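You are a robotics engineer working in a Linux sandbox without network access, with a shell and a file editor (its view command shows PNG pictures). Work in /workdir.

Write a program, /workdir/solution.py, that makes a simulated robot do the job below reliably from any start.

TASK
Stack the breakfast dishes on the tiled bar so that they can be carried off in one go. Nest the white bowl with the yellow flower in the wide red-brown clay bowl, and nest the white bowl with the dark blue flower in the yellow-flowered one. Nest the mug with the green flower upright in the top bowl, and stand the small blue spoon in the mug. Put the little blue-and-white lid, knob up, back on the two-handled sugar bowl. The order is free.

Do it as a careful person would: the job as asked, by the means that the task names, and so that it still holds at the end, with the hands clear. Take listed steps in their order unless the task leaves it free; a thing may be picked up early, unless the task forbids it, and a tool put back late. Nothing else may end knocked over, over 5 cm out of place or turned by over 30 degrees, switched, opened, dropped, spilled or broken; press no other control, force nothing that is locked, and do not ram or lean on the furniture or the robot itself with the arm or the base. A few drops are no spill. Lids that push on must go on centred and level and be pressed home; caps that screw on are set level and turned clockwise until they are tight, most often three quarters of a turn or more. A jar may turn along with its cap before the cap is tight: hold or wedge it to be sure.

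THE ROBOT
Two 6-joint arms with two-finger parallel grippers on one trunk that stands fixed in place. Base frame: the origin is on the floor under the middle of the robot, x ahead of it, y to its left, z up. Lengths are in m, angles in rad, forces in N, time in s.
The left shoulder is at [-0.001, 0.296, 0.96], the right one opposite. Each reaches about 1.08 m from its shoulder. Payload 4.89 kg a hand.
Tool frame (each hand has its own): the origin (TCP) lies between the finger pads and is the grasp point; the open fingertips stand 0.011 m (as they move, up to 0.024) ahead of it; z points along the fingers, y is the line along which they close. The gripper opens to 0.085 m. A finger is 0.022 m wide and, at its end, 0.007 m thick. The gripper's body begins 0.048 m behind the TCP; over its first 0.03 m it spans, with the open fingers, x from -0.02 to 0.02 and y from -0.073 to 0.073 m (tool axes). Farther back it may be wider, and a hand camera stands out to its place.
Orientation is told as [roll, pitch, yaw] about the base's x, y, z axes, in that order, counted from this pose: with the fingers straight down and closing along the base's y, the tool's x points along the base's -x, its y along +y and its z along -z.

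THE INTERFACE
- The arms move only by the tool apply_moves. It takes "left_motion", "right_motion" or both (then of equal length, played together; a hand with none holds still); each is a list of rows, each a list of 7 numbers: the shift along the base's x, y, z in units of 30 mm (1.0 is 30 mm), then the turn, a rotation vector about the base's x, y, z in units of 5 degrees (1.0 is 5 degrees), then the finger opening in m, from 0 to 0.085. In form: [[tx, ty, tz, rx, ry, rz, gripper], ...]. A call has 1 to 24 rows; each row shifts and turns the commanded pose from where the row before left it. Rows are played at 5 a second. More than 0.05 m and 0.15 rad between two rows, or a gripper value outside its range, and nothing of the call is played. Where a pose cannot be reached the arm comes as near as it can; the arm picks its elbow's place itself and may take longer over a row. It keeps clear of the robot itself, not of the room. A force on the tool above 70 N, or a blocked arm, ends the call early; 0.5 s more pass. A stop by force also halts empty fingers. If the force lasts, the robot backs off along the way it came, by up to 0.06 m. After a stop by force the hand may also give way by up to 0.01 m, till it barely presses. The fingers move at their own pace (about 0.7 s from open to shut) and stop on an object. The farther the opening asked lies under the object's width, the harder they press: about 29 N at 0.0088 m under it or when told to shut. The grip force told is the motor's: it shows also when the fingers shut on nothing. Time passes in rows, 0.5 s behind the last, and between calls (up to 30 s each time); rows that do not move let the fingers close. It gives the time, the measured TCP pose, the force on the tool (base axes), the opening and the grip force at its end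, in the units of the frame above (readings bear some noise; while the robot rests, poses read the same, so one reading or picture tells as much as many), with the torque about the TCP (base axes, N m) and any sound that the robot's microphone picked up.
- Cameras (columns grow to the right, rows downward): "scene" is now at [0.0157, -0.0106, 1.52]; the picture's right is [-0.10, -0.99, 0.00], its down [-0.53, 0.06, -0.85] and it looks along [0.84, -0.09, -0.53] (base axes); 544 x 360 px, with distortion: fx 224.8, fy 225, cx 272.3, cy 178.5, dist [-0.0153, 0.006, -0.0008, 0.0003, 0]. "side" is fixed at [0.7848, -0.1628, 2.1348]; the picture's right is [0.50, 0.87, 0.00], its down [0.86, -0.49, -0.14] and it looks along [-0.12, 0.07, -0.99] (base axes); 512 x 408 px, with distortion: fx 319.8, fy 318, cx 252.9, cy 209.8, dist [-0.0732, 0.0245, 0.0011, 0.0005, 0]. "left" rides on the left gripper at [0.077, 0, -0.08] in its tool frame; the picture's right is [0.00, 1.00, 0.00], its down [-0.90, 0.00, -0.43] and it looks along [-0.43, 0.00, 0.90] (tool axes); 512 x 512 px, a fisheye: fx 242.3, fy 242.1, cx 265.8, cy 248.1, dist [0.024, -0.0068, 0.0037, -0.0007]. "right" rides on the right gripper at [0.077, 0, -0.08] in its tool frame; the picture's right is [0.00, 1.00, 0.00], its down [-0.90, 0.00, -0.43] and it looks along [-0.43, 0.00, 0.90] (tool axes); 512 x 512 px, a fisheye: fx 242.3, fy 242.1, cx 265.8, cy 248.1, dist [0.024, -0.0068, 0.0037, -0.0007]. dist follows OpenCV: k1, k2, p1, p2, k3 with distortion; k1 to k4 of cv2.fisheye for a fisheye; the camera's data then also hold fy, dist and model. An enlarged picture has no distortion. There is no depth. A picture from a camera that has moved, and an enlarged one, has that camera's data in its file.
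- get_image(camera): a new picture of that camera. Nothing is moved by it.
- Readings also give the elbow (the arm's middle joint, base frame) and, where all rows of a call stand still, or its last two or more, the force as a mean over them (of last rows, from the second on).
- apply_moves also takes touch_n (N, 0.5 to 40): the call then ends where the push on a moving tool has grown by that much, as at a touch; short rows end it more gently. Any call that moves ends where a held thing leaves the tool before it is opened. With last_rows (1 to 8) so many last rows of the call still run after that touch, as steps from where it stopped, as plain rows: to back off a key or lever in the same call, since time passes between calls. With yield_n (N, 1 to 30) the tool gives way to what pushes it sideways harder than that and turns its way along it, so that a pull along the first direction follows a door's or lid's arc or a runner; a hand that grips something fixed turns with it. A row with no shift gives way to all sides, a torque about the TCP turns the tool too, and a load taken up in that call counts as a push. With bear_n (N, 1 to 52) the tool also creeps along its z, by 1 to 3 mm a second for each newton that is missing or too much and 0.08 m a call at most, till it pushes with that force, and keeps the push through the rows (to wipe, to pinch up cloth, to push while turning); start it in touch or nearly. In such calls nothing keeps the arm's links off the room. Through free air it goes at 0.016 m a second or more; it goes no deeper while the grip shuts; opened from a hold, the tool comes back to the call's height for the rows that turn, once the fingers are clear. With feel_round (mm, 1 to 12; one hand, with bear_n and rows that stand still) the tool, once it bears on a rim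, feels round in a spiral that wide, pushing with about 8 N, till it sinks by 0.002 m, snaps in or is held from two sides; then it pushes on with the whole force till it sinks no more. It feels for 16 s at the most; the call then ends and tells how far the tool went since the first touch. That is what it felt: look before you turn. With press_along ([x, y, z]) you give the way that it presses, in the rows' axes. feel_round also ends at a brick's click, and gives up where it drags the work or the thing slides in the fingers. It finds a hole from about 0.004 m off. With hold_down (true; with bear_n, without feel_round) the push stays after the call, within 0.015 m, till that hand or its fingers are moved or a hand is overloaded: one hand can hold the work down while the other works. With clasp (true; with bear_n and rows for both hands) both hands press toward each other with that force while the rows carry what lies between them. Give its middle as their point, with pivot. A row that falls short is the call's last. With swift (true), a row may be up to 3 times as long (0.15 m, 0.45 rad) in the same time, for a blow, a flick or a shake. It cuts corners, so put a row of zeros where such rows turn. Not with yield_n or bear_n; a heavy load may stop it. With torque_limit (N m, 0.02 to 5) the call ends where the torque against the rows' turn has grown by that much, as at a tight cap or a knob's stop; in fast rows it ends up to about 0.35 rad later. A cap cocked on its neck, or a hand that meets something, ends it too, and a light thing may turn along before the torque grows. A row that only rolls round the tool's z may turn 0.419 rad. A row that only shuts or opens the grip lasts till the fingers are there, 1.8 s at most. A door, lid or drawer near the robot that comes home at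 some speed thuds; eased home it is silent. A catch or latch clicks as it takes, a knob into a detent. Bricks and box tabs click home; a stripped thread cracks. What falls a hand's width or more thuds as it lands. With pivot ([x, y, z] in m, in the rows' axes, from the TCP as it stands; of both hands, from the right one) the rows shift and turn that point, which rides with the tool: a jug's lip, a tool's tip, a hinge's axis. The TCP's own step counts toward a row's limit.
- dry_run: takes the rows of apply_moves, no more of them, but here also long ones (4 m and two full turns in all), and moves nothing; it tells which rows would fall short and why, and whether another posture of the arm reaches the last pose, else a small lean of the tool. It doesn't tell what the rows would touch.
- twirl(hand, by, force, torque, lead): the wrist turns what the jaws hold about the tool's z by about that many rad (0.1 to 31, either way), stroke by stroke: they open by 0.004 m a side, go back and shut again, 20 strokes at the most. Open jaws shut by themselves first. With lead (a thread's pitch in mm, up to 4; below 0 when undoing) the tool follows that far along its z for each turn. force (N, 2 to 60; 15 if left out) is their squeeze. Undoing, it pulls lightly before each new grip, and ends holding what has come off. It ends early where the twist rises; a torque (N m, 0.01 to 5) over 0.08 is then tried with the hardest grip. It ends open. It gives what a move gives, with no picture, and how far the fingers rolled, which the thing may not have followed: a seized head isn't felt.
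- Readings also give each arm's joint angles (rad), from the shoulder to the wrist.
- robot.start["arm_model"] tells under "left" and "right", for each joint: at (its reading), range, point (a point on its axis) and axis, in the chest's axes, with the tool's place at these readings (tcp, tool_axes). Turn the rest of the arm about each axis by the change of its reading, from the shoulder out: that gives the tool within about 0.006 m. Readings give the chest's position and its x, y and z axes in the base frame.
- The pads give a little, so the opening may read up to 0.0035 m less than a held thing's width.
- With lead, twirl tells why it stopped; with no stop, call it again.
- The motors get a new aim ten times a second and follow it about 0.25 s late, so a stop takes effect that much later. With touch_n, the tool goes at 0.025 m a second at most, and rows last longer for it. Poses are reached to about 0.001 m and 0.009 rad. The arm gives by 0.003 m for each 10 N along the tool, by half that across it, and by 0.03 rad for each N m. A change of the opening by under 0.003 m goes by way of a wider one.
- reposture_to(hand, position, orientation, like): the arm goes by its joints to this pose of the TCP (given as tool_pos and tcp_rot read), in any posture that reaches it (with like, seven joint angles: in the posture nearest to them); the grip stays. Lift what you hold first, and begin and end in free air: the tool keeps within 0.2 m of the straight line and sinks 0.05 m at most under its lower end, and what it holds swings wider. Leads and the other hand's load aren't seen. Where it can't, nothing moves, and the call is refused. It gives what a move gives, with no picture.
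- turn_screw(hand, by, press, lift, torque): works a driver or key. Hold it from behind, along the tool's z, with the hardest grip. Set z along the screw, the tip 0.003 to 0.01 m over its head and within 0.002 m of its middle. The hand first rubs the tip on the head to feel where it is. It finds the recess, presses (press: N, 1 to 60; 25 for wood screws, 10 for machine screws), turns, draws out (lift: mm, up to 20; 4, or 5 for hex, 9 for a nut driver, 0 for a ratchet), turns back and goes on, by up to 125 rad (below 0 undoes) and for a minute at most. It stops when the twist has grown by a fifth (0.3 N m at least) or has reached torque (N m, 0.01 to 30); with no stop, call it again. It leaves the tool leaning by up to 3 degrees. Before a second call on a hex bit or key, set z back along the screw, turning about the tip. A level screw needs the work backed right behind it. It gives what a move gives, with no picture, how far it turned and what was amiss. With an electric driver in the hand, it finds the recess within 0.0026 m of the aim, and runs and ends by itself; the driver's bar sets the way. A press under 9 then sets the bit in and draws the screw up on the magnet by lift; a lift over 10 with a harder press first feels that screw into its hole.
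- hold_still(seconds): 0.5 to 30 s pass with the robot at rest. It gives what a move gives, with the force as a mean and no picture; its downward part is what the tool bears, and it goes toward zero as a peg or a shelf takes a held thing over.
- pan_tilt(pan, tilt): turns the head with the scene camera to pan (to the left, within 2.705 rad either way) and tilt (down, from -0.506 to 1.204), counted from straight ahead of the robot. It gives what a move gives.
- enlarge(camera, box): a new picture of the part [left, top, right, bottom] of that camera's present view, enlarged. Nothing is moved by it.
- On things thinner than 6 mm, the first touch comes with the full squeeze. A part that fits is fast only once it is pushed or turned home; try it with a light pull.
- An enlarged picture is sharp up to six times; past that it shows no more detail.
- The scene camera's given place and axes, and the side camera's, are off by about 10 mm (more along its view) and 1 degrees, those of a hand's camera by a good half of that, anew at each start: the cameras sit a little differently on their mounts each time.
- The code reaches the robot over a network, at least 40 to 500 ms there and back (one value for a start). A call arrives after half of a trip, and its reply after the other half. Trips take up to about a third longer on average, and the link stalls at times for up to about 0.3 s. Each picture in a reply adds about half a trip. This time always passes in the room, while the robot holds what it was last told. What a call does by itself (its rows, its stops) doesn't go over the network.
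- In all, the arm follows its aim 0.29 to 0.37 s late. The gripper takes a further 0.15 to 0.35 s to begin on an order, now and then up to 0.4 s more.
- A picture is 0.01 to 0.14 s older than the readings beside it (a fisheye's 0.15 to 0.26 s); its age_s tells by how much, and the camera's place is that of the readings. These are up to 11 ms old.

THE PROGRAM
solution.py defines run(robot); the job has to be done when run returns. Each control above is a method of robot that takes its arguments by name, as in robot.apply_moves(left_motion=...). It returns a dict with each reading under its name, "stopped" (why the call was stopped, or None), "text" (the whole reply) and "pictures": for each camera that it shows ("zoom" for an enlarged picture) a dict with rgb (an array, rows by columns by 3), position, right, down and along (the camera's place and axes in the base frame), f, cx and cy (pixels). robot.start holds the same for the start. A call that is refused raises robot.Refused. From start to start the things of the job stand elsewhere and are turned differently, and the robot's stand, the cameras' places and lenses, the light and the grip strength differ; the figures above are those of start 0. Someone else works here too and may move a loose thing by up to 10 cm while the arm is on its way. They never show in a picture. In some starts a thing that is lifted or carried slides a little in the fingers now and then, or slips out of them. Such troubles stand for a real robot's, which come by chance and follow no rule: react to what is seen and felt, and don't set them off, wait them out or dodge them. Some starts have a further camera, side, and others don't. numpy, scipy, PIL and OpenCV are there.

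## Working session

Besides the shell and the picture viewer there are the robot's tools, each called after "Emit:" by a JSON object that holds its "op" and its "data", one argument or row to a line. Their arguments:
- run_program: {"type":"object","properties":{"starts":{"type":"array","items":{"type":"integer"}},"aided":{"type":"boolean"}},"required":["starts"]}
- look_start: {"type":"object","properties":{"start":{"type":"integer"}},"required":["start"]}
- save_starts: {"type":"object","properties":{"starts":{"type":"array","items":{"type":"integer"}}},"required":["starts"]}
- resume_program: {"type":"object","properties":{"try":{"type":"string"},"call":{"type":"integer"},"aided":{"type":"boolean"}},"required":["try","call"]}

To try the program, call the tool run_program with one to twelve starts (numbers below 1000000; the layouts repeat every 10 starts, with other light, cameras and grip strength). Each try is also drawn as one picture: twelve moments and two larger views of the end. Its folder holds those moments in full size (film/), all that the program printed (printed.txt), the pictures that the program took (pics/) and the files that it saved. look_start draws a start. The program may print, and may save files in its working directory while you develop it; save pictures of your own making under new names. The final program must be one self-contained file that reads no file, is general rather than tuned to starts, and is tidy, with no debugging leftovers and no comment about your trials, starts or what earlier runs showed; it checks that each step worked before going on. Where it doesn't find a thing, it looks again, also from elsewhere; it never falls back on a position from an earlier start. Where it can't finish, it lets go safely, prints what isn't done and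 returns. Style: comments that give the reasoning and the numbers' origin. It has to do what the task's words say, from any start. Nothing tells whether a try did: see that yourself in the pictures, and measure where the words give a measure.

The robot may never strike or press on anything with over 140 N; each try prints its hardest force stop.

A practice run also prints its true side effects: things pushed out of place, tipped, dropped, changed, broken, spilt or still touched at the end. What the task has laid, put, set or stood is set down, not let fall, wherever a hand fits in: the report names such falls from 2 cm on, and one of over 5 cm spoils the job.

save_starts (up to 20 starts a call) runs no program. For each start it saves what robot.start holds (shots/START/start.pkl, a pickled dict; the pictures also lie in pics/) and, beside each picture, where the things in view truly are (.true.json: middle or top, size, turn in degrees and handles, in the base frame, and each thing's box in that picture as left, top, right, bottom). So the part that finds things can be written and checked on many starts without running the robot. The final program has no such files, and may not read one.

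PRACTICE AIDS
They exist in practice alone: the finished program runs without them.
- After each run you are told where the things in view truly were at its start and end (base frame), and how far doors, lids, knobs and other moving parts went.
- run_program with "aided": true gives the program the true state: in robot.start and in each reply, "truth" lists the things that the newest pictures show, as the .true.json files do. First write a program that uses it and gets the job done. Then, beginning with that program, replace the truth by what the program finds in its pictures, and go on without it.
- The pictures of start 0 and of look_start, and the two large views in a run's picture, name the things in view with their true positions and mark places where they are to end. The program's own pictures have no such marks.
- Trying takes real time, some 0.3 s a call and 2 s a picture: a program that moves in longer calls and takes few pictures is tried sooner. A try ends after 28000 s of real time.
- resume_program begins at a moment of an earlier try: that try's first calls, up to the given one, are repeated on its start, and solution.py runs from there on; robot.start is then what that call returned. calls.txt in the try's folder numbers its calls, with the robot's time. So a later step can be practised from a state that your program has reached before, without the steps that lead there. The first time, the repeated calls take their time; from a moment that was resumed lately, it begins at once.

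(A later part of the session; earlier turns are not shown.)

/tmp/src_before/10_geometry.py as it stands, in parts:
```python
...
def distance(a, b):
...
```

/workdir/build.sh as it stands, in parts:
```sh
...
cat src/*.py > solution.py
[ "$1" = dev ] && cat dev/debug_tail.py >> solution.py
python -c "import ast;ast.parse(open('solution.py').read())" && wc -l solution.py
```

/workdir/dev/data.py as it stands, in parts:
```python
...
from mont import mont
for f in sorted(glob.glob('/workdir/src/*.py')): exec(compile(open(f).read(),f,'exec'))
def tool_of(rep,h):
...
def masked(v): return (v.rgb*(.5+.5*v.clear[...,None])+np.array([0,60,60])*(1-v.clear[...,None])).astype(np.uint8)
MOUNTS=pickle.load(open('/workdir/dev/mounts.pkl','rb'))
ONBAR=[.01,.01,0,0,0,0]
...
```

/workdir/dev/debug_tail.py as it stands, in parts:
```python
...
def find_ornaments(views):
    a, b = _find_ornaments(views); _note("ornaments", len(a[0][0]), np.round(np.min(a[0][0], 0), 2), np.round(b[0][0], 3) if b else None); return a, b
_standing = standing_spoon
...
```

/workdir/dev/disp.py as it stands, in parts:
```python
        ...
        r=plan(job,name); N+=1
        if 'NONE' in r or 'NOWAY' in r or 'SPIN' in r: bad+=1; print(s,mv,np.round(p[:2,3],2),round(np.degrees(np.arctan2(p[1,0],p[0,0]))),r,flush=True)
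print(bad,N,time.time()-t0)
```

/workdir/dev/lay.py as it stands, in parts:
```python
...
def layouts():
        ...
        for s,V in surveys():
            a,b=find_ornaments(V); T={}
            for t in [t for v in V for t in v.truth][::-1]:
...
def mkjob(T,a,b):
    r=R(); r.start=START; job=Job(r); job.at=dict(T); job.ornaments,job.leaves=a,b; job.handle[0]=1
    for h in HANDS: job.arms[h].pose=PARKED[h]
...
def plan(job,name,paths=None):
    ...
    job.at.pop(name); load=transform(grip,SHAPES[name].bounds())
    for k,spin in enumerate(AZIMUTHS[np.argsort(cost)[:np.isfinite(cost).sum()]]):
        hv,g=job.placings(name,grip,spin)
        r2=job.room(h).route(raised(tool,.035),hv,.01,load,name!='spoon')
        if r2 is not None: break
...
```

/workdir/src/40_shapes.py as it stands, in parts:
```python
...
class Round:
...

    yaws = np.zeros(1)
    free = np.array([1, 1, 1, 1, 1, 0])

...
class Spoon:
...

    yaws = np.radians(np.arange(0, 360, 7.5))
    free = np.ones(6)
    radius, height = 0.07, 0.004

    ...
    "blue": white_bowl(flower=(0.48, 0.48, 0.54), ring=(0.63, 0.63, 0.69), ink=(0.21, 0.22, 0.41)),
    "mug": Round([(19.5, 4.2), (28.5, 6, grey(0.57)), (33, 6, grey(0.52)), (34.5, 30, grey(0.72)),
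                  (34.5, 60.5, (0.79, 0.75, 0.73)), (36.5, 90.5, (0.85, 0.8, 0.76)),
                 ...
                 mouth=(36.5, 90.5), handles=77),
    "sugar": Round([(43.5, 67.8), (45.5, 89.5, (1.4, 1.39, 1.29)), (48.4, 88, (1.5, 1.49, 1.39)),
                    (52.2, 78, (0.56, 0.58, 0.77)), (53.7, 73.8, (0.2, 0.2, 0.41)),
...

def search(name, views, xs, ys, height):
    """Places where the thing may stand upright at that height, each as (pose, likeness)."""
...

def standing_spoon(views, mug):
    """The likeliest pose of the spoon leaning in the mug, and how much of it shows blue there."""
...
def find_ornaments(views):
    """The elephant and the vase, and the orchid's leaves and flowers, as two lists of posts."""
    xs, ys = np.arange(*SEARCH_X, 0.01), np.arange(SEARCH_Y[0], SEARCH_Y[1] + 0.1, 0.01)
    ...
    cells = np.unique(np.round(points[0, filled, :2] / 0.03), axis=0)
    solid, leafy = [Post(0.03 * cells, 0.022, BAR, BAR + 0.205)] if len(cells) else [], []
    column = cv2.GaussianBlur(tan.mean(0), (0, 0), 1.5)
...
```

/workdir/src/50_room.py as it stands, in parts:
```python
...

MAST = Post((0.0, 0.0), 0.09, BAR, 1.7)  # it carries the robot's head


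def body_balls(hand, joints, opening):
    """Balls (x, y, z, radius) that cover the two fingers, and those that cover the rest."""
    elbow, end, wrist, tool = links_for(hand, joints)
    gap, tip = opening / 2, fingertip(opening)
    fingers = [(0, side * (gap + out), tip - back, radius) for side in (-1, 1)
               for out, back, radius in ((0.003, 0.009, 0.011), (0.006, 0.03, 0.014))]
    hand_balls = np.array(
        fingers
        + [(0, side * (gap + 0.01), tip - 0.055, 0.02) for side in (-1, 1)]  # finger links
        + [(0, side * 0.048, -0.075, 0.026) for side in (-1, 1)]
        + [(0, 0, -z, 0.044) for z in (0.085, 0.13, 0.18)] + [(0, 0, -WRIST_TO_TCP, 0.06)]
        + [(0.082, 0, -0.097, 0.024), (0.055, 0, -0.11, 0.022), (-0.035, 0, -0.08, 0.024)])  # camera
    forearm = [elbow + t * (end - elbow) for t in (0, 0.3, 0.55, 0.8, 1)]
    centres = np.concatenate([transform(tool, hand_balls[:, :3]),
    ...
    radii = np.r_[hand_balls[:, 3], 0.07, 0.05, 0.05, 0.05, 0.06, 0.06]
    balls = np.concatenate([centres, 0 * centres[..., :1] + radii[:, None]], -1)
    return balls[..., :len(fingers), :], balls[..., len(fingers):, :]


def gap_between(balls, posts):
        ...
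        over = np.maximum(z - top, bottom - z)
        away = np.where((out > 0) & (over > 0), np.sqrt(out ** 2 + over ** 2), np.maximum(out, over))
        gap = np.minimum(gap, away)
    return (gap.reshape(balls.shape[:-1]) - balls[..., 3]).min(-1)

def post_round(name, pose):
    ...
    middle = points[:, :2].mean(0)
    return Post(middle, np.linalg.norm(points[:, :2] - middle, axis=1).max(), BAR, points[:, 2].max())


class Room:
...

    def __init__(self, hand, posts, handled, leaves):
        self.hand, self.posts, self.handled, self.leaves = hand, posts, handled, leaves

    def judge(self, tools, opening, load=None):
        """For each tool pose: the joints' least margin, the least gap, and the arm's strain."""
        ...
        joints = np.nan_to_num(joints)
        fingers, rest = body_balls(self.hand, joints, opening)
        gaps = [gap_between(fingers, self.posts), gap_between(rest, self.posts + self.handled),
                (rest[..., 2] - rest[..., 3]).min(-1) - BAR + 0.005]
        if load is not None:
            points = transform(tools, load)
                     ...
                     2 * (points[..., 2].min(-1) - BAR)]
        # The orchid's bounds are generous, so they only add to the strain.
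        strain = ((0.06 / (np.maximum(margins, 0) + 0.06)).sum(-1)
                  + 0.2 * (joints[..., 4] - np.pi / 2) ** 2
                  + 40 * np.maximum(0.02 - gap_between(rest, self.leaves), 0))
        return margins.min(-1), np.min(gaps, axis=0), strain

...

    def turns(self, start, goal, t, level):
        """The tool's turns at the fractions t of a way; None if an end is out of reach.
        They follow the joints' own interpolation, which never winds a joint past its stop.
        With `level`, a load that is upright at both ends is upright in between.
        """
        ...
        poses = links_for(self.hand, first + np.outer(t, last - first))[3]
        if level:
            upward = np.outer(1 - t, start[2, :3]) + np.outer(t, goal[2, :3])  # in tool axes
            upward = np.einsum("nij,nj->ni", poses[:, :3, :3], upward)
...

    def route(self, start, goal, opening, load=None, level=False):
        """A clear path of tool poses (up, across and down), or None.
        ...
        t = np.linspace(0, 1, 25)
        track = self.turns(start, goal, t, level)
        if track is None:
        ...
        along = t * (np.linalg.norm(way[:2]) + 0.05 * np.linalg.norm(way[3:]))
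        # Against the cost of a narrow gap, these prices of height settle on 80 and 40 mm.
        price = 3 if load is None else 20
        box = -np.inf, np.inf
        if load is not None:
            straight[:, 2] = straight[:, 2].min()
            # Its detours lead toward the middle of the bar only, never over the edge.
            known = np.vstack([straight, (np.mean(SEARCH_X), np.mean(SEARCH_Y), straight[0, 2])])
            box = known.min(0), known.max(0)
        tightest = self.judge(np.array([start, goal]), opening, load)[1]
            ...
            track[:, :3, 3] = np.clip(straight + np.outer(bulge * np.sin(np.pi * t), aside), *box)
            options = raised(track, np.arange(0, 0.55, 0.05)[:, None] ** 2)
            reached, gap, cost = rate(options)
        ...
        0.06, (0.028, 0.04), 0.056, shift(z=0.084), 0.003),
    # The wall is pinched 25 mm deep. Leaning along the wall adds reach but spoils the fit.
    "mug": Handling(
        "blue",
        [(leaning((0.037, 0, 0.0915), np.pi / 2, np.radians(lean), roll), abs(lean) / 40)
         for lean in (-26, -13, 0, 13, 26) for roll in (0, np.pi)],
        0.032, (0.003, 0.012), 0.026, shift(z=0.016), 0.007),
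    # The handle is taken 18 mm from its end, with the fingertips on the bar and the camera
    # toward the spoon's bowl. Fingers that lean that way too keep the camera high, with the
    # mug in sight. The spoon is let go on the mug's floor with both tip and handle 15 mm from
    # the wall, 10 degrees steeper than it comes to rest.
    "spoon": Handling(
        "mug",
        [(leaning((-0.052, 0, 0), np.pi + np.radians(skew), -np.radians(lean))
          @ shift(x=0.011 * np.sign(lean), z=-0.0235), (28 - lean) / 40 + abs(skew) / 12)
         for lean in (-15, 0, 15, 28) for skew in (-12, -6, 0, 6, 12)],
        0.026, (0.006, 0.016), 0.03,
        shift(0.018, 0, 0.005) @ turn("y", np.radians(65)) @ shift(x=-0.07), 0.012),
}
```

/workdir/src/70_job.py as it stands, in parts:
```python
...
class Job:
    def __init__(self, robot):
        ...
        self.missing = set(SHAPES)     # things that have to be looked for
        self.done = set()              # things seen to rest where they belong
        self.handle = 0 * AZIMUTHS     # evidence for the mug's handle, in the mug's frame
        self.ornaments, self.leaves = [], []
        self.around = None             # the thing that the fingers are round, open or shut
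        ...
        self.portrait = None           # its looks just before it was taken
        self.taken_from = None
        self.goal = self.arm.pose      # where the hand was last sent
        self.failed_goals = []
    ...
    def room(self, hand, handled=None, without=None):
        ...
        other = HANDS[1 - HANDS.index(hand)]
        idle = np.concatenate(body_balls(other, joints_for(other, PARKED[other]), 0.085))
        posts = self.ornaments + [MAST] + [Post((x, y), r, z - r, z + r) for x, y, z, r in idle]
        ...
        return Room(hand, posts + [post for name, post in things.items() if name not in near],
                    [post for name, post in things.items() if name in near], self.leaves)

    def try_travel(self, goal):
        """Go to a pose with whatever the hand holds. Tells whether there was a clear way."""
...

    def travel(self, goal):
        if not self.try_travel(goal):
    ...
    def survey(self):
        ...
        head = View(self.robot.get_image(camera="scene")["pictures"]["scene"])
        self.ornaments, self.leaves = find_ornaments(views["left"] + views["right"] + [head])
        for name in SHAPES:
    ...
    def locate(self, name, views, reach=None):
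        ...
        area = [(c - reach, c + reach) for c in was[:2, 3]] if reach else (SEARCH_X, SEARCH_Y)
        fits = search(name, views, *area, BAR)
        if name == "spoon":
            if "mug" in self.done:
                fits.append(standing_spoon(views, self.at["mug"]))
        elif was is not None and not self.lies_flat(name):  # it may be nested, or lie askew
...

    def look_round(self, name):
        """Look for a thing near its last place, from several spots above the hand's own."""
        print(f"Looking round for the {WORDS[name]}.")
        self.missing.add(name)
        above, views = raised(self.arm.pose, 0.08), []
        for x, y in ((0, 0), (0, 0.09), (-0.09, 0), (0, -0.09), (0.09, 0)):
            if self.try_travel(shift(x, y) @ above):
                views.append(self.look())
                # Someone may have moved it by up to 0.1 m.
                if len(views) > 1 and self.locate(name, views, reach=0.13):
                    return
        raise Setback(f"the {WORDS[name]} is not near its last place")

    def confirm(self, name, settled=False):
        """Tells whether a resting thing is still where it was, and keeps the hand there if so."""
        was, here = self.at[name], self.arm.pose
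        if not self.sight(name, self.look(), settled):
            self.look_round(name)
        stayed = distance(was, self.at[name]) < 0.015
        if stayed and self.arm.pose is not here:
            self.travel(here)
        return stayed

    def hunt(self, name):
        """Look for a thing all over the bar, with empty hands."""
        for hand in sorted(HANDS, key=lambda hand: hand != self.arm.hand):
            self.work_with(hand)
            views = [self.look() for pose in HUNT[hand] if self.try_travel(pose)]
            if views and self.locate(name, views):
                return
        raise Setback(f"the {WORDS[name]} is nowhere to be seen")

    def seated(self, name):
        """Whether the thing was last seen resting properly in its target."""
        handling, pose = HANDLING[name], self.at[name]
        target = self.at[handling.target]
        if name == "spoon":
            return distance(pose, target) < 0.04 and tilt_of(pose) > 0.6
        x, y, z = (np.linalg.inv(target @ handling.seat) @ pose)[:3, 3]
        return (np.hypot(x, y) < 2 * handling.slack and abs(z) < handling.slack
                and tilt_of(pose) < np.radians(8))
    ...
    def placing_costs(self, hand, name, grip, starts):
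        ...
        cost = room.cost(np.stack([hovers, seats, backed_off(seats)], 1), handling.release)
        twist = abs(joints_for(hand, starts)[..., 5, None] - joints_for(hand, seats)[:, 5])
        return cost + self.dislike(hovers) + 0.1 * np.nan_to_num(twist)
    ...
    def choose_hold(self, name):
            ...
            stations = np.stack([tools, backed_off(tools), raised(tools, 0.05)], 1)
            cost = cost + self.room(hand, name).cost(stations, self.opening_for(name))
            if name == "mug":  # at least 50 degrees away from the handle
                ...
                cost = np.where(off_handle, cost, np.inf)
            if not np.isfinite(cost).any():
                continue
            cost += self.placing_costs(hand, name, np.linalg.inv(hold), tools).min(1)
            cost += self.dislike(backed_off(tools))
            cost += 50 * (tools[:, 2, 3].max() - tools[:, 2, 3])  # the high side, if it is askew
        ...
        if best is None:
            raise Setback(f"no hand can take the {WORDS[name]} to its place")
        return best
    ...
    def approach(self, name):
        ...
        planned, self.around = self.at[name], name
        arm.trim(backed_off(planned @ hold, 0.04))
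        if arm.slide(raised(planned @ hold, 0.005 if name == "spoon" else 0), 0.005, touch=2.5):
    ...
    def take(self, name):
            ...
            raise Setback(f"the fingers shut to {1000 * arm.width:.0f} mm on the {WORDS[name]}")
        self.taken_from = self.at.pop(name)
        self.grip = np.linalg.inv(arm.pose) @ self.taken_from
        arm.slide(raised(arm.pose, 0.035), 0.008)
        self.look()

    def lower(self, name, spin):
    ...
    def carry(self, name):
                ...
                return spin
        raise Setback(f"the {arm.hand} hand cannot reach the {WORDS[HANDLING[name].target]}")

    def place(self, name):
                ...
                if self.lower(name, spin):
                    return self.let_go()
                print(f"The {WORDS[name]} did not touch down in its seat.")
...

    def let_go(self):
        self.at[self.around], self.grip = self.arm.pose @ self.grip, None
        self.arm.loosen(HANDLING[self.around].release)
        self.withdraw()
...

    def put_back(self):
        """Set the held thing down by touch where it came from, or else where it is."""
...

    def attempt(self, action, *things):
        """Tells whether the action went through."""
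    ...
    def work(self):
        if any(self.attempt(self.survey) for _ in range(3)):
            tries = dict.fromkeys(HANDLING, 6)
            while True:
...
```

```bash
cd /workdir && cp -r src /tmp/src_011 && python - <<'EOF'
import re
def sub(f,a,b,cnt=1):
    s=open(f).read(); assert s.count(a)>=1,(f,a); assert cnt!=1 or s.count(a)==1,(f,a,s.count(a)); open(f,'w').write(s.replace(a,b))
f='src/40_shapes.py'
s=open(f).read()
i=s.index('    "mug": Round('); j=s.index('    "sugar": Round(')
s=s[:i]+'''    "mug": Round([(19.5, 3.7), (28.5, 5.5, grey(0.67)), (33, 6, grey(0.57)), (34, 30, grey(0.72)),
                  (34.5, 60.5, (0.78, 0.76, 0.73)), (36.5, 91.5, (0.83, 0.8, 0.78)),
                  (38.5, 90.5, grey(1.14)), (39.5, 87.3, grey(1.0)),
                  (40.5, 82.3, (0.73, 0.37, 0.23)), (40.5, 80, (0.86, 0.81, 0.71)),
                  (40.8, 74.5, (0.69, 0.79, 0.7)), (39.8, 67, (0.91, 0.96, 0.86)),
                  (37.3, 20, (0.78, 0.83, 0.71)), (38.3, 10.5, (0.92, 0.92, 0.85)),
                  (37.7, 6.5, (0.77, 0.51, 0.38)), (35.5, 0.5, grey(0.92))],
                 mouth=(36.5, 90.5), handles=77),
'''+s[j:]
i=s.index('def search(name'); j=s.index('def standing_spoon')
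s=s[:i]+'''# The mug on its side, in a level frame under its middle. It tapers, so its mouth looks up a little.
TOPPLED = shift(z=0.039) @ turn("y", np.radians(88)) @ shift(z=-0.045)


def promising(name, views, places, toppled):
    """Those of a grid of places that are worth a close comparison: bare tiles are not."""
    shape, promise, sights = SHAPES[name], 0.0, 0.0
    for view in views:
        pixels = view.project(places + shape.height / 2 * UP)
        sharp, soft = view.sample(pixels), view.sample(pixels, 2)
        light, red, blue, trust = np.moveaxis(sharp, -1, 0)
        if name == "spoon":
            cue = blue - red
        elif toppled:  # the green flower, or its leaves, then face up
            cue = cv2.GaussianBlur(np.float32((red < -0.2 * light - 0.02) & (blue < -0.02)),
                                   (0, 0), 3)
        else:  # any pattern or hue
            cue = np.linalg.norm((sharp - soft)[..., :3], axis=-1) + 0.25 * abs(soft[..., 2])
            cue = cv2.GaussianBlur(np.minimum(cue, 0.15), (0, 0), 0.4 * shape.radius / 0.006)
        promise, sights = promise + cue * trust, sights + trust
    # Colour is a sure cue. The upright mug, plain white inside, stands out least.
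    count = 150 if name == "spoon" or toppled else 15000 if name == "mug" else 4000
    return places.reshape(-1, 3)[np.argsort(-promise / (sights + 0.5), axis=None)[:count]]


def search(name, views, xs, ys, height, toppled=False):
    """Poses in which the thing may rest on a surface of that height, each with its likeness."""
    shape = SHAPES[name]
    rest, yaws = TOPPLED if toppled else np.eye(4), np.zeros(1)
    if toppled or name == "spoon":
        yaws = np.radians(np.arange(0, 360, 15 if toppled else 7.5))
    places = grid(np.arange(*xs, 0.006), np.arange(*ys, 0.006), height)
    places = promising(name, views, places, toppled)
    frames = (shift(*places.T)[:, None] @ turn("z", yaws)).reshape(-1, 4, 4)
    # Narrow bands of paint blur away at the coarser step.
    step = 0.003 if toppled or name in ("lid", "sugar") else 0.006
    score = likeness(shape, views, frames @ rest, step)
    found, twin = [], {"yellow": "blue", "blue": "yellow"}.get(name)
    worth_a_try = 0.5 * score.max()
    for _ in range(4):
        if score.max() <= worth_a_try:
            break
        best = frames[np.argmax(score)]
        score[np.linalg.norm(frames[:, :2, 3] - best[:2, 3], axis=1) < 0.02] = -1
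        pose, like = refine(shape, views, best @ rest,
                            [0.01, 0.01, 0, 0, 0, 0.2 if len(yaws) > 1 else 0], pivot=best)
        # The white bowls are alike but for their colours: the better match names the bowl.
        if twin is None or like > likeness(SHAPES[twin], views, pose[None], 0.002)[0]:
            found.append((pose, like))
    return found


'''+s[j:]
open(f,'w').write(s)
sub(f,'''    yaws = np.zeros(1)
    free =''','''    free =''')
sub(f,'''    yaws = np.radians(np.arange(0, 360, 7.5))
    free = np.ones(6)
    radius, height = 0.07, 0.004''','''    free = np.ones(6)
    radius, reach, height = 0.07, 0.07, 0.004''')
sub(f,'''"""The elephant and the vase, and the orchid's leaves and flowers, as two lists of posts."""''','''"""Posts round the elephant, the vase and its orchid."""''')
s=open(f).read()
i=s.index('    solid, leafy = ')
s=s[:i]+'''    posts = [Post(0.03 * cells, 0.022, BAR, BAR + 0.205)] if len(cells) else []
    column = cv2.GaussianBlur(tan.mean(0), (0, 0), 1.5)
    if column.max() > 1:  # the vase scores 1.5 or more, anything else about 0.5
        vase = points[0, column > 0.9 * column.max(), :2].mean(0)
        vase[0] += 0.03  # seen from one side only, it seems nearer than it is
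        # The leaves spring from its mouth, and the spray of flowers arches over to the right.
        # All are 15 mm wider than they measure, for the doubt about the vase's place.
        posts += [Post(vase, 0.08, BAR, BAR + 0.21), Post(vase, 0.165, BAR + 0.19, BAR + 0.39),
                  Post(vase + [(0, -0.12), (-0.05, -0.1), (0.03, -0.01)], 0.075,
                       BAR + 0.32, BAR + 0.58),
                  Post(vase + (0, -0.21), 0.075, BAR + 0.51, BAR + 0.64)]
    return posts
'''
open(f,'w').write(s)

f='src/50_room.py'
sub(f,'''    """Balls (x, y, z, radius) that cover the two fingers, and those that cover the rest."""''',
'''    """Balls (x, y, z, radius) that cover an arm: four for the pads, two for their links, ..."""''')
sub(f,'''    fingers = [(0, side * (gap + out), tip - back, radius) for side in (-1, 1)
               for out, back, radius in ((0.003, 0.009, 0.011), (0.006, 0.03, 0.014))]
    hand_balls = np.array(
        fingers
        + [(0, side * (gap + 0.01), tip - 0.055, 0.02) for side in (-1, 1)]  # finger links
        + [(0, side * 0.048, -0.075, 0.026) for side in (-1, 1)]
        + [(0, 0, -z, 0.044) for z in (0.085, 0.13, 0.18)] + [(0, 0, -WRIST_TO_TCP, 0.06)]
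        + [(0.082, 0, -0.097, 0.024), (0.055, 0, -0.11, 0.022), (-0.035, 0, -0.08, 0.024)])  # camera
''','''    pairs = [(gap + 0.003, tip - 0.009, 0.011), (gap + 0.006, tip - 0.03, 0.014),
             (gap + 0.01, tip - 0.055, 0.02), (0.048, -0.075, 0.026)]
    body = [(0, 0, -z, 0.044) for z in (0.085, 0.13, 0.18)] + [(0, 0, -WRIST_TO_TCP, 0.06)]
    camera = [(0.082, 0, -0.097, 0.024), (0.055, 0, -0.11, 0.022), (-0.035, 0, -0.08, 0.024)]
    hand_balls = np.array([(0, side * y, z, r) for y, z, r in pairs for side in (-1, 1)]
                          + body + camera)
''')
sub(f,'''    balls = np.concatenate([centres, 0 * centres[..., :1] + radii[:, None]], -1)
    return balls[..., :len(fingers), :], balls[..., len(fingers):, :]
''','''    return np.concatenate([centres, 0 * centres[..., :1] + radii[:, None]], -1)
''')
sub(f,'''        away = np.where((out > 0) & (over > 0), np.sqrt(out ** 2 + over ** 2), np.maximum(out, over))
        gap = np.minimum(gap, away)
''','''        corner = np.sqrt(out ** 2 + over ** 2)
        gap = np.minimum(gap, np.where((out > 0) & (over > 0), corner, np.maximum(out, over)))
''')
sub(f,'''    return Post(middle, np.linalg.norm(points[:, :2] - middle, axis=1).max(), BAR, points[:, 2].max())
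''','''    radius = np.linalg.norm(points[:, :2] - middle, axis=1).max()
    return Post(middle, radius, BAR, points[:, 2].max())
''')
sub(f,'''    def __init__(self, hand, posts, handled, leaves):
        self.hand, self.posts, self.handled, self.leaves = hand, posts, handled, leaves
''','''    def __init__(self, hand, posts, handled):
        self.hand, self.posts, self.handled = hand, posts, handled
''')
sub(f,'''        fingers, rest = body_balls(self.hand, joints, opening)
        gaps = [gap_between(fingers, self.posts), gap_between(rest, self.posts + self.handled),
                (rest[..., 2] - rest[..., 3]).min(-1) - BAR + 0.005]
''','''        balls = body_balls(self.hand, joints, opening)
        lowest = (balls[..., 4:, 2] - balls[..., 4:, 3]).min(-1)  # the pads may touch the bar
        gaps = [gap_between(balls, self.posts), gap_between(balls[..., 6:, :], self.handled),
                lowest - BAR + 0.005]
''')
sub(f,'''        # The orchid's bounds are generous, so they only add to the strain.
        strain = ((0.06 / (np.maximum(margins, 0) + 0.06)).sum(-1)
                  + 0.2 * (joints[..., 4] - np.pi / 2) ** 2
                  + 40 * np.maximum(0.02 - gap_between(rest, self.leaves), 0))
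''','''        strain = ((0.06 / (np.maximum(margins, 0) + 0.06)).sum(-1)
                  + 0.2 * (joints[..., 4] - np.pi / 2) ** 2)
''')
sub(f,'''    def turns(self, start, goal, t, level):''','''    def turns(self, start, goal, t, loaded):''')
sub(f,'''        With `level`, a load that is upright at both ends is upright in between.''','''        A load that is about upright at both ends is kept upright in between.''')
sub(f,'''        if level:
''','''        if loaded and start[2, :3] @ goal[2, :3] > np.cos(0.5):
''')
sub(f,'''load=None, level=False):''','''load=None):''')
sub(f,'''track = self.turns(start, goal, t, level)''','''track = self.turns(start, goal, t, load is not None)''')
sub(f,'''        # Against the cost of a narrow gap, these prices of height settle on 80 and 40 mm.
        price = 3 if load is None else 20
''','''        # Against the cost of a narrow gap, these prices of height settle on 80 and 30 mm.
        price = 3 if load is None else 40
        lifts = np.arange(0, 0.55, 0.05) ** 2
''')
sub(f,'''            straight[:, 2] = straight[:, 2].min()
''','''            straight[:, 2] = straight[:, 2].min()
            lifts = np.r_[lifts, abs(way[2])]
''')
sub(f,'''            known = np.vstack([straight, (np.mean(SEARCH_X), np.mean(SEARCH_Y), straight[0, 2])])
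''','''            known = np.vstack([straight, (*MIDDLE, straight[0, 2])])
''')
sub(f,'''options = raised(track, np.arange(0, 0.55, 0.05)[:, None] ** 2)''','''options = raised(track, lifts[:, None])''')
sub(f,'''MAST = Post((0.0, 0.0), 0.09, BAR, 1.7)  # it carries the robot's head
''','''MAST = Post((0.0, 0.0), 0.09, BAR, 1.7)  # it carries the robot's head
# Corners of the part of the bar that is well away from its edges, and a place in easy reach.
INLAND, MIDDLE = ((0.48, -0.38), (0.98, 0.55)), (0.68, 0.12)
''')
sub(f,'''    # The wall is pinched 25 mm deep. Leaning along the wall adds reach but spoils the fit.
    "mug": Handling(
        "blue",
        [(leaning((0.037, 0, 0.0915), np.pi / 2, np.radians(lean), roll), abs(lean) / 40)
         for lean in (-26, -13, 0, 13, 26) for roll in (0, np.pi)],
        0.032, (0.003, 0.012), 0.026, shift(z=0.016), 0.007),
''','''    # The wall is pinched with the pads' whole 38 mm, or as deep as their links clear the rim.
    # Leaning along the wall spoils the fit, but adds reach and gets at a mug on its side.
    "mug": Handling(
        "blue",
        [(leaning((0.037, 0, 0.0915), np.pi / 2, lean, roll)
          @ shift(z=0.038 - 0.024 - 0.0195 * abs(np.tan(lean))), 2.5 * abs(lean))
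         for lean in np.radians((-45, -28, -13, 0, 13, 28, 45)) for roll in (0, np.pi)],
        0.032, (0.003, 0.015), 0.026, shift(z=0.016), 0.007),
''')
sub(f,'''    # the wall, 10 degrees steeper than it comes to rest.
    "spoon": Handling(
        "mug",
        [(leaning((-0.052, 0, 0), np.pi + np.radians(skew), -np.radians(lean))
          @ shift(x=0.011 * np.sign(lean), z=-0.0235), (28 - lean) / 40 + abs(skew) / 12)
         for lean in (-15, 0, 15, 28) for skew in (-12, -6, 0, 6, 12)],
        0.026, (0.006, 0.016), 0.03,
''','''    # the wall, 10 degrees steeper than it comes to rest. A hold by the neck only serves to
    # fetch it out of a tight spot.
    "spoon": Handling(
        "mug",
        [(leaning((x, 0, 0), np.pi + np.radians(skew), -np.radians(lean))
          @ shift(x=0.011 * np.sign(lean), z=-0.0235), (28 - lean) / 40 + abs(skew) / 12)
         for x, lean, skew in product((-0.052, 0.012), (-30, -15, 0, 15, 28), (-12, -6, 0, 6, 12))],
        0.026, (0.004, 0.016), 0.03,
''')
EOF
```

```text
(no output)
```

```bash
cd /workdir && cat > /tmp/ed.py <<'EOF'
def sub(f,a,b):
    s=open(f).read(); assert s.count(a)==1,(f,a,s.count(a)); open(f,'w').write(s.replace(a,b))
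def between(f,a,b,new):
    s=open(f).read(); i=s.index(a); j=s.index(b,i+1) if b else len(s); open(f,'w').write(s[:i]+new+s[j:])
H,G,A,C,S,R,B,J=['/workdir/src/'+n+'.py' for n in '00_head 10_geometry 20_arm 30_camera 40_shapes 50_room 60_robot 70_job'.split()]
EOF
python - <<'EOF'
exec(open('/tmp/ed.py').read())
sub(R,'((0.48, -0.38), (0.98, 0.55))','((0.45, -0.4), (1.0, 0.65))')
f=J
sub(f,'''        self.done = set()              # things seen''','''        self.lost = set()              # things that no search has turned up
        self.done = set()              # things seen''')
sub(f,'self.ornaments, self.leaves = [], []','self.ornaments = []')
sub(f,'''        self.taken_from = None
''','')
sub(f,'''idle = np.concatenate(body_balls(other, joints_for(other, PARKED[other]), 0.085))''','''idle = body_balls(other, joints_for(other, PARKED[other]), 0.085)''')
sub(f,'if name in near], self.leaves)','if name in near])')
between(f,'    def try_travel','    def travel','''    def try_travel(self, goal, clearance=-np.inf):
        """Go to a pose with whatever the hand holds. Tells whether there was a clear way."""
        arm, held, room = self.arm, self.grip is not None, self.room(self.arm.hand)
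        load = transform(self.grip, SHAPES[self.around].bounds()) if held else None
        opening = max(arm.opening, arm.width)
        if room.judge(goal, opening, load)[1] < clearance:
            return False
        self.goal, path = goal, room.route(arm.pose, goal, opening, load)
        if path is not None:
            arm.follow(path, 0.026 if held else 0.038)
        return path is not None

''')
sub(f,'self.ornaments, self.leaves = find_ornaments','self.ornaments = find_ornaments')
sub(f,'''        fits = search(name, views, *area, BAR)
        if name == "spoon":''','''        fits = search(name, views, *area, BAR)
        if name == "mug":
            fits += search(name, views, *area, BAR, toppled=True)
        if name == "spoon":''')
between(f,'    def look_round','    def seated','''    def look_round(self, name):
        """Look for a thing from several spots over its last place. Tells whether it was found."""
        print(f"Looking round for the {WORDS[name]}.")
        self.missing.add(name)
        middle, views = raised(self.arm.pose, 0.08), []
        if self.grip is None:
            # The fingers point at the bar from 0.22 m, just short of the place so as not to
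            # hide it. Only a leaning hand reaches the far side of the bar.
            x, y, _ = self.at[name][:3, 3] - SHOULDER * (1, -1 if self.arm.hand == "left" else 1, 1)
            lean = np.interp(np.hypot(x, y), (0.55, 0.95), (0, 0.7))
            middle = (leaning((*self.at[name][:2, 3], BAR), np.arctan2(y, x), lean)
                      @ shift(-0.05, 0, -0.22))
        for x, y in ((0, 0), (0, 0.09), (-0.09, 0), (0, -0.09), (0.09, 0)):
            if self.try_travel(shift(x, y) @ middle, clearance=0.02):
                views.append(self.look())
                # Someone may have moved it by 0.1 m; after a fall it may roll twice as far.
                if len(views) > 1 and self.locate(name, views, reach=0.22):
                    return True
        return False

    def check(self, name, view, settled=False):
        """Bring a resting thing's pose up to date, from the view or else by looking round."""
        if not (self.sight(name, view, settled) or self.look_round(name)):
            raise Setback(f"the {WORDS[name]} is not near its last place")

    def confirm(self, name, settled=False):
        """Tells whether a resting thing is still where it was, and keeps the hand there if so."""
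        was, here = self.at[name], self.arm.pose
        self.check(name, self.look(), settled)
        stayed = np.linalg.norm(step_between(was, self.at[name]) / ((0.015,) * 3 + (0.3,) * 3)) < 1
        if stayed and self.arm.pose is not here:
            self.travel(here)
        return stayed

    def hunt(self, name):
        """Look for a thing with empty hands: at its last place, then twice over the whole bar."""
        if name in self.at and self.look_round(name):
            return
        hands = sorted(HANDS, key=lambda hand: hand != self.arm.hand)
        for hand, roll in zip(hands + hands[::-1], (0, 0, 1.5, 1.5)):
            self.work_with(hand)
            views = [self.look() for pose in HUNT[hand]
                     if self.try_travel(pose @ turn("z", roll), clearance=0.02)]
            if views and self.locate(name, views):
                return
        self.lost.add(name)
        raise Setback(f"the {WORDS[name]} is nowhere to be seen")

''')
sub(f,'''        twist = abs(''','''        rim = self.at[handling.target][2, 3] + SHAPES[handling.target].height
        cost[seats[:, 2, 3] < rim + 0.01] = np.inf  # the fingers would be wedged in the target
        twist = abs(''')
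sub(f,'''            cost = cost + self.room(hand, name).cost(stations, self.opening_for(name))''',
'''            cost = cost + self.room(hand, name, name).cost(stations, self.opening_for(name))''')
sub(f,'''            cost += self.placing_costs(hand, name, np.linalg.inv(hold), tools).min(1)
''','''            # Placing costs 1 to 5. A hold that can't place it is a last resort, to move it on.
            placing = self.placing_costs(hand, name, np.linalg.inv(hold), tools).min(1)
            cost += np.minimum(placing, 10)
''')
sub(f,'no hand can take the {WORDS[name]} to its place','no hand can get at the {WORDS[name]}')
sub(f,'arm.trim(backed_off(planned @ hold, 0.04))','arm.trim(backed_off(planned @ hold, 0.05 if name == "mug" else 0.04))')
sub(f,'''        self.taken_from = self.at.pop(name)
        self.grip = np.linalg.inv(arm.pose) @ self.taken_from
        arm.slide(raised(arm.pose, 0.035), 0.008)
        self.look()
''','''        self.grip = taken = np.linalg.inv(arm.pose) @ self.at.pop(name)
        arm.slide(raised(arm.pose, 0.035), 0.008)
        self.look()
        # In a sound grip, what lies between the pads stays there to within a millimetre or so.
        slid = (self.grip @ np.linalg.inv(taken) @ shift(z=0.018))[2, 3] - 0.018
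        if slid > 0.005:
            raise Setback(f"the {WORDS[name]} has slid {1000 * slid:.0f} mm out of the fingers")
''')
sub(f,'''        raise Setback(f"the {arm.hand} hand cannot reach the {WORDS[HANDLING[name].target]}")
''','''        self.set_down(MIDDLE)
        raise Setback(f"the {WORDS[name]} needs another hold to reach its place")
''')
between(f,'    def put_back','    def attempt','''    def set_down(self, near):
        """Stand the held thing, by touch, on a free spot of the bar as near as may be to (x, y)."""
        arm, name, room = self.arm, self.around, self.room(self.arm.hand)
        pose, steps = arm.pose @ self.grip, np.linspace(-0.15, 0.15, 7)
        x, y, spin = np.array(list(product(steps, steps, AZIMUTHS))).T
        spots = np.clip(pose[:2, 3] + np.c_[x, y], *INLAND)
        tools = shift(*spots.T, BAR) @ turn("z", spin) @ np.linalg.inv(self.grip)
        gap = gap_between(np.c_[spots, BAR + 0 * x, SHAPES[name].reach + 0 * x][:, None], room.posts)
        cost = (room.cost(np.stack([tools, backed_off(tools)], 1), HANDLING[name].release)
                + np.where(gap > 0.01, 0.03 / np.maximum(gap, 0.01), np.inf)
                + 20 * np.linalg.norm(spots - near, axis=1)
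                + np.linalg.norm(step_between(arm.pose, tools)[:, 3:], axis=1))
        for goal in tools[np.argsort(cost)[:min(np.isfinite(cost).sum(), 20)]]:
            if self.try_travel(raised(goal, 0.03)):
                break
        else:  # hemmed in: straight down
            goal = raised(arm.pose, BAR - pose[2, 3])
        arm.slide(raised(goal, -0.02), 0.0025, touch=2)
        self.let_go()

    def recover(self):
        """Empty and free the hand after a setback."""
        name, arm = self.around, self.arm
        if name is None:
            return
        if self.grip is not None:
            pose, handling = arm.pose @ self.grip, HANDLING[name]
            if arm.width > 0.001:
                return self.set_down(pose[:2, 3])
            # It has fallen: onto the bar, or perhaps into its target.
            target = self.at[handling.target]
            caught = distance(pose, target) < SHAPES[handling.target].radius + 0.02
            self.at[name] = target @ handling.seat if caught else shift(*pose[:2, 3], BAR)
            self.grip = None
            self.missing.add(name)
        arm.fingers(self.opening_for(name))
        self.withdraw()

    def step(self, name):
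        """Put one thing where it belongs, and see that it rests there."""
        target = HANDLING[name].target
        for thing in (target, name):
            if thing in self.missing:
                self.hunt(thing)
        if not self.seated(name):
            self.take(name)
            self.place(name)
            view = self.look()
            if name == "spoon":  # it is judged against the mug, which it might have upset
                self.check(target, view)
            self.check(name, view)
            if target in self.done and not self.seated(target):
                self.done.remove(target)
        if not self.seated(name):
            raise Setback(f"the {WORDS[name]} does not rest in the {WORDS[target]} as it should")
        self.done.add(name)

''')
sub(f,'dict.fromkeys(HANDLING, 6)','dict.fromkeys(HANDLING, 8)')
sub(f,'''                       if name not in self.done and tries[name]
''','''                       if name not in self.done and tries[name]
                       and not self.lost & {name, handling.target}
''')
# dev tools
d='/workdir/dev/'
sub(d+'lay.py','a,b=find_ornaments(V); T={}','a=find_ornaments(V); b=None; T={}')
sub(d+'lay.py','job.ornaments,job.leaves=a,b','job.ornaments=a')
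sub(d+'lay.py',",load,name!='spoon')",",load)")
sub(d+'lay.py',"    for k,spin in enumerate(","    if not np.isfinite(cost).any():\n        job.at[name]=shift(*job.at[HANDLING[name].target][:3,3])@HANDLING[name].seat; return f'{name} RELAY {h} {r1 is not None}'\n    for k,spin in enumerate(")
sub(d+'disp.py',"'NONE' in r or","'NONE' in r or 'RELAY' in r or")
sub(d+'debug_tail.py','''a, b = _find_ornaments(views); _note("ornaments", len(a[0][0]), np.round(np.min(a[0][0], 0), 2), np.round(b[0][0], 3) if b else None); return a, b''','''a = _find_ornaments(views); _note("ornaments", len(a), len(a[0][0]), np.round(np.min(a[0][0], 0), 2), np.round(a[1][0], 3) if len(a) > 1 else None); return a''')
EOF
rm -f /tmp/lay.pkl; cat > dev/t.tmp.py <<'EOF'
from lay import *
L=layouts()
for s,(T,a,b) in sorted(L.items()):
    job=mkjob(T,a,b); t0=time.time()
    print(s,' | '.join(plan(job,n) for n in HANDLING),f'{time.time()-t0:.1f}s',flush=True)
EOF
cd dev && OMP_NUM_THREADS=1 python t.tmp.py
```

```text
0 yellow r l44 115>130 c0.6  | blue r l44 3>20 c0.5  | lid l l35 -14>-10 c0.5  | mug l l0 0>0 c0.4  | spoon l l15 -129>-29 c0.6  3.7s
1 yellow r l44 127>140 c0.6  | blue r l44 -6>19 c0.5  | lid l l35 -26>-10 c0.6  | mug l l0 0>0 c0.4  | spoon l l28 83>-50 c0.5  3.5s
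2 yellow r l44 140>140 c0.6  | blue r l44 24>50 c0.5  | lid l l35 -7>9 c0.4  | mug l l0 0>0 c0.4  | spoon l l28 114>-100 c0.6  2.8s
3 yellow r l44 105>120 c0.6  | blue r l44 0>19 c0.5  | lid l l50 -12>39 c1.0  | mug l l0 0>0 c0.5  | spoon l l0 0>-29 c0.9  3.2s
4 yellow r l44 125>150 c0.5  | blue r l44 3>29 c0.6  | lid l l35 -18>0 c0.4  | mug l l0 0>0 c0.4  | spoon l l28 -76>-9 c0.5  3.1s
5 yellow r l44 107>129 c0.5  | blue r l44 -8>10 c0.5  | lid l l35 -38>-9 c0.5  | mug l l0 0>0 c0.4  | spoon l l0 0>-29 c1.0  3.4s
6 yellow r l44 112>140 c0.6  | blue r l44 2>19 c0.5  | lid l l35 -29>-9 c0.6  | mug l l0 0>0 c0.4  | spoon l l15 -88>-20 c0.7  3.4s
7 yellow r l44 122>150 c0.5  | blue r l44 -6>9 c0.6  | lid l l35 -19>-10 c0.4  | mug l l0 0>0 c0.4  | spoon l l28 41>-140 c0.7  3.4s
8 yellow r l44 128>140 c0.5  | blue r l44 94>130 c0.5  | lid l l35 -47>29 c0.7  | mug l l0 0>0 c0.4  | spoon l l15 -121>-40 c0.7  4.5s
9 yellow r l44 135>160 c0.5  | blue r l44 10>140 c0.7  | lid r l35 25>39 c0.5  | mug l l0 0>0 c0.4  | spoon l l28 -55>-40 c0.5  5.0s
```

```bash
cd /workdir && python - <<'EOF'
exec(open('/tmp/ed.py').read())
sub(J,'return self.let_go()','return self.let_go(self.arm.pose)')
sub(J,'''    def let_go(self):
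        self.at[self.around], self.grip = self.arm.pose @ self.grip, None
''','''    def let_go(self, tool):
        """Release the held thing, which is taken to rest where that pose of the tool puts it."""
        self.at[self.around], self.grip = tool @ self.grip, None
''')
sub(J,'''touch=2)
        self.let_go()''','''touch=2)
        self.let_go(goal)''')
EOF
cat > dev/lying.py <<'EOF'
from lay import *
L=layouts(); rng=np.random.default_rng(int(sys.argv[1])); import collections; C=collections.Counter(); t0=time.time()
for it in range(int(sys.argv[2])):
  for s,(T,a,b) in sorted(L.items()):
    job=mkjob(T,a,b)
    for n in ('yellow','blue','lid'): job.at[n]=shift(*job.at[HANDLING[n].target][:3,3])@HANDLING[n].seat
    m=job.at.pop('mug'); others=a+[post_round(n,q) for n,q in job.at.items()]
    while True:
        p=m[:2,3]+rng.uniform()*(job.at['clay'][:2,3]-m[:2,3])+rng.normal(size=2)*.08
        if p[0]>.41 and gap_between(np.array([[*p,BAR,.055]]),others)>0: break
    yaw=rng.uniform(-np.pi,np.pi); job.at['mug']=shift(*p,BAR)@turn('z',yaw)@TOPPLED
    # local +x is down; handle rests 60 degrees off down, or anywhere above
    ha=rng.choice([60,-60,60,-60,rng.uniform(60,300)]); job.handle[:]=0; job.handle[int(round(ha/10))%36]=1
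    gap=gap_between(np.array([[*(p+.08*np.array([np.cos(yaw),np.sin(yaw)])),BAR,0]]),others)
    pose=job.at['mug']
    try:
        h,hold=job.choose_hold('mug'); az=np.degrees(np.arctan2(hold[1,3],hold[0,3]))%360; ln=np.degrees(np.arccos(-hold[2,2]))
    except Setback: az=ln=-1
    r=plan(job,'mug'); k='NONE' if 'NONE' in r else 'RELAY' if 'RELAY' in r else 'NOWAY' if 'NOWAY' in r else 'ok'; C[k]+=1
    if k!='ok' or it==0: print(s,p.round(2),f'yaw {np.degrees(yaw):.0f} ha {ha:.0f} mouthgap {gap:.2f} az {az:.0f} lean {ln:.0f}',r,flush=True)
print(C,time.time()-t0)
EOF
cd dev && (OMP_NUM_THREADS=1 python lying.py 1 4 > /tmp/l1.txt & OMP_NUM_THREADS=1 python lying.py 2 4 > /tmp/l2.txt; wait; cat /tmp/l1.txt /tmp/l2.txt)
```

```text
0 [0.49 0.25] yaw -61 ha 60 mouthgap 0.11 az 203 lean 28 mug l l79 145>-100 c0.4 NOWAY[0, 1, 1]
1 [0.72 0.21] yaw 166 ha -60 mouthgap 0.01 az 127 lean 28 mug l l67 -32>-150 c0.5 
2 [0.43 0.31] yaw 169 ha -60 mouthgap 0.15 az 233 lean 28 mug r l67 8>129 c0.5 
3 [0.64 0.17] yaw 150 ha 60 mouthgap 0.14 az 233 lean 28 mug r l67 -10>99 c0.5 
4 [0.46 0.19] yaw 4 ha 60 mouthgap 0.12 az 147 lean 28 mug l l75 158>19 c0.4 NOWAY[0, 1, 1]
5 [0.49 0.24] yaw 121 ha 60 mouthgap 0.09 az 157 lean 28 mug l l79 -85>39 c0.5 
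6 [0.47 0.36] yaw -142 ha -60 mouthgap 0.14 az 204 lean 45 mug l l68 79>-129 c0.5 
7 [0.51 0.07] yaw 179 ha -60 mouthgap 0.08 az 233 lean 28 mug r l67 17>129 c0.4 
8 [0.41 0.07] yaw -126 ha 60 mouthgap 0.02 az 136 lean 45 mug r l56 20>-160 c0.5 
9 [ 0.64 -0.05] yaw -40 ha 60 mouthgap 0.14 az 167 lean 13 mug r l86 127>90 c0.4 NOWAY[0, 1, 1]
1 [0.6  0.12] yaw -2 ha -60 mouthgap 0.10 az -1 lean -1 mug NONE
9 [0.57 0.11] yaw 41 ha -60 mouthgap 0.10 az 126 lean 45 mug l l50 -166>-40 c0.5 NOWAY[0, 1, 1]
2 [0.54 0.27] yaw -69 ha 60 mouthgap 0.04 az 183 lean 13 mug l l88 124>-110 c0.4 NOWAY[0, 1, 1]
8 [ 0.62 -0.03] yaw -133 ha -60 mouthgap 0.02 az 76 lean 45 mug l l46 66>-50 c0.6 NOWAY[0, 1, 1]
2 [0.54 0.37] yaw -24 ha 60 mouthgap 0.13 az 167 lean 13 mug l l86 143>49 c0.4 NOWAY[0, 1, 1]
9 [0.43 0.1 ] yaw 128 ha 60 mouthgap 0.18 az 170 lean 0 mug r l88 -51>0 c0.4 NOWAY[0, 1, 1]
Counter({'ok': 31, 'NOWAY': 8, 'NONE': 1}) 55.80881428718567
0 [0.47 0.11] yaw -147 ha 204 mouthgap 0.12 az 146 lean 45 mug l l61 -5>-40 c0.6 
1 [0.69 0.17] yaw 57 ha -60 mouthgap 0.09 az -1 lean -1 mug NONE
2 [0.45 0.39] yaw -28 ha 212 mouthgap 0.16 az 157 lean 13 mug l l84 139>39 c0.4 
3 [0.69 0.11] yaw 99 ha 136 mouthgap 0.11 az 214 lean 45 mug l l61 -42>-30 c0.6 
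4 [ 0.67 -0.13] yaw -141 ha 85 mouthgap 0.09 az 223 lean 28 mug r l71 61>-170 c0.4 
5 [0.45 0.03] yaw 141 ha -60 mouthgap 0.18 az 157 lean 13 mug r l84 -51>99 c0.4 
6 [0.49 0.21] yaw -173 ha -60 mouthgap 0.15 az 214 lean 45 mug r l61 45>119 c0.6 
7 [0.61 0.08] yaw 27 ha 60 mouthgap 0.17 az 244 lean 45 mug l l46 -133>-39 c0.4 
8 [ 0.43 -0.25] yaw 170 ha -60 mouthgap 0.07 az 136 lean 45 mug r l56 -43>170 c0.4 
9 [0.56 0.06] yaw 163 ha -60 mouthgap 0.09 az 233 lean 28 mug l l67 1>179 c0.5 
0 [0.47 0.16] yaw 149 ha 60 mouthgap 0.20 az 137 lean 28 mug r l71 -53>99 c0.4 NOWAY[0, 1, 1]
7 [0.45 0.16] yaw -53 ha 60 mouthgap 0.09 az 203 lean 28 mug l l79 153>-100 c0.4 NOWAY[0, 1, 1]
5 [0.57 0.07] yaw 124 ha 184 mouthgap 0.09 az 130 lean 0 mug r l88 -55>0 c0.4 NOWAY[0, 1, 1]
1 [0.72 0.09] yaw 40 ha -60 mouthgap 0.15 az -1 lean -1 mug NONE
3 [0.74 0.2 ] yaw 15 ha 60 mouthgap 0.06 az -1 lean -1 mug NONE
5 [0.45 0.19] yaw 148 ha -60 mouthgap 0.16 az 137 lean 13 mug r l80 -42>89 c0.4 NOWAY[0, 1, 1]
8 [ 0.57 -0.21] yaw 156 ha 60 mouthgap 0.00 az -1 lean -1 mug NONE
9 [ 0.69 -0.14] yaw 103 ha 60 mouthgap 0.11 az 150 lean 0 mug r l88 -76>0 c0.4 NOWAY[0, 1, 1]
Counter({'ok': 31, 'NOWAY': 5, 'NONE': 4}) 53.98103594779968
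```

```bash
cd /workdir && cat > dev/t.tmp.py <<'EOF'
from lay import *
L=layouts()
def setup(s,p,yaw,ha):
    T,a,b=L[s]; job=mkjob(T,a,b)
    for n in ('yellow','blue','lid'): job.at[n]=shift(*job.at[HANDLING[n].target][:3,3])@HANDLING[n].seat
    job.at['mug']=shift(*p,BAR)@turn('z',np.radians(yaw))@TOPPLED; job.handle[:]=0; job.handle[int(round(ha/10))%36]=1
    return job
for c in [(1,(.6,.12),-2,-60),(1,(.69,.17),57,-60),(1,(.72,.09),40,-60),(3,(.74,.2),15,60)]:
    job=setup(*c); print(c,{k:v[:2,3].round(2) for k,v in job.at.items() if k in('sugar','clay')}, 'ele',job.ornaments[0].places.min(0),job.ornaments[0].places.max(0))
    best=[]
    for h,(hold,_) in product(HANDS,HANDLING['mug'].holds):
        tools=job.at['mug']@turn('z',AZIMUTHS)@hold
        st=np.stack([tools,backed_off(tools),raised(tools,.05)],1); m,g,_=job.room(h,'mug','mug').judge(st,.032)
        ok=np.cos(AZIMUTHS-np.radians(c[3]))<.65
        for i in np.where(ok&(m.min(1)>0))[0]: best.append((round(g[i].min(),3),h,i*10,round(np.degrees(np.arccos(-hold[2,2]))),g[i].round(3)))
    print(sorted(best,key=lambda b:-b[0])[:3])
for c in [(0,(.49,.25),-61,60),(4,(.46,.19),4,60),(9,(.57,.11),41,-60),(9,(.43,.1),128,60),(0,(.47,.16),149,60)]:
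    job=setup(*c); h,hold=job.choose_hold('mug'); g=backed_off(job.at['mug']@hold)
    print(c,h,joints_for(h,PARKED[h]).round(2),joints_for(h,g).round(2),joints_for(h,raised(g,.15)).round(2))
    t=np.linspace(0,1,9); room=job.room(h); tr=room.turns(PARKED[h],g,t,False); print('  joint track',room.judge(tr,.032)[1].round(2))
    tr[:,:3,3]=np.outer(1-t,PARKED[h][:3,3])+np.outer(t,g[:3,3]); print('  straight',room.judge(tr,.032)[0].round(2),room.judge(tr,.032)[1].round(2))
EOF
cd dev && OMP_NUM_THREADS=1 python t.tmp.py
```

```text
(1, (0.6, 0.12), -2, -60) {'sugar': array([0.99, 0.22]), 'clay': array([ 0.54, -0.03])} ele [0.75 0.36] [1.08 0.72]
[(np.float64(0.004), 'left', np.int64(220), 45, array([0.004, 0.021, 0.054])), (np.float64(0.004), 'left', np.int64(220), 45, array([0.004, 0.021, 0.054])), (np.float64(0.003), 'left', np.int64(70), 45, array([0.003, 0.046, 0.053]))]
(1, (0.69, 0.17), 57, -60) {'sugar': array([0.99, 0.22]), 'clay': array([ 0.54, -0.03])} ele [0.75 0.36] [1.08 0.72]
[(np.float64(-0.008), 'left', np.int64(40), 45, array([-0.008, -0.008, -0.008])), (np.float64(-0.019), 'left', np.int64(50), 45, array([-0.019, -0.014, -0.019])), (np.float64(-0.024), 'left', np.int64(30), 45, array([-0.024, -0.005,  0.001]))]
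(1, (0.72, 0.09), 40, -60) {'sugar': array([0.99, 0.22]), 'clay': array([ 0.54, -0.03])} ele [0.75 0.36] [1.08 0.72]
[(np.float64(0.003), 'left', np.int64(250), 45, array([0.003, 0.024, 0.053])), (np.float64(0.003), 'left', np.int64(250), 45, array([0.003, 0.009, 0.031])), (np.float64(-0.001), 'left', np.int64(80), 45, array([-0.001,  0.002,  0.022]))]
(3, (0.74, 0.2), 15, 60) {'clay': array([ 0.66, -0.11]), 'sugar': array([0.97, 0.19])} ele [0.75 0.3 ] [1.08 0.99]
[]
(0, (0.49, 0.25), -61, 60) left [-0.59 -0.56  1.53  0.97  1.57 -0.59] [ 0.34  1.05  0.52  0.2   1.82 -1.33] [ 0.34   nan   nan   nan  1.82 -1.33]
  joint track [ 0.16  0.2   0.23  0.2   0.15  0.11  0.06  0.   -0.01]
  straight [0.94 1.07 1.1  1.15 1.11 0.98 0.81 0.59 0.27] [ 0.16  0.21  0.17  0.12  0.08  0.04  0.01 -0.03 -0.01]
(4, (0.46, 0.19), 4, 60) left [-0.59 -0.56  1.53  0.97  1.57 -0.59] [0.24 1.   0.57 0.27 1.69 1.08] [0.24  nan  nan  nan 1.69 1.08]
  joint track [ 0.16  0.2   0.18  0.12  0.09  0.04  0.07  0.01 -0.01]
  straight [0.94 1.07 1.09 1.14 1.13 1.01 0.85 0.64 0.32] [ 0.16  0.21  0.17  0.13  0.08  0.05  0.01 -0.02 -0.01]Traceback (most recent call last):
  File "/workdir/dev/t.tmp.py", line 18, in <module>
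    job=setup(*c); h,hold=job.choose_hold('mug'); g=backed_off(job.at['mug']@hold)
                          ~~~~~~~~~~~~~~~^^^^^^^
  File "/workdir/src/70_job.py", line 298, in choose_hold
    raise Setback(f"no hand can get at the {WORDS[name]}")
data.Setback: no hand can get at the mug
```

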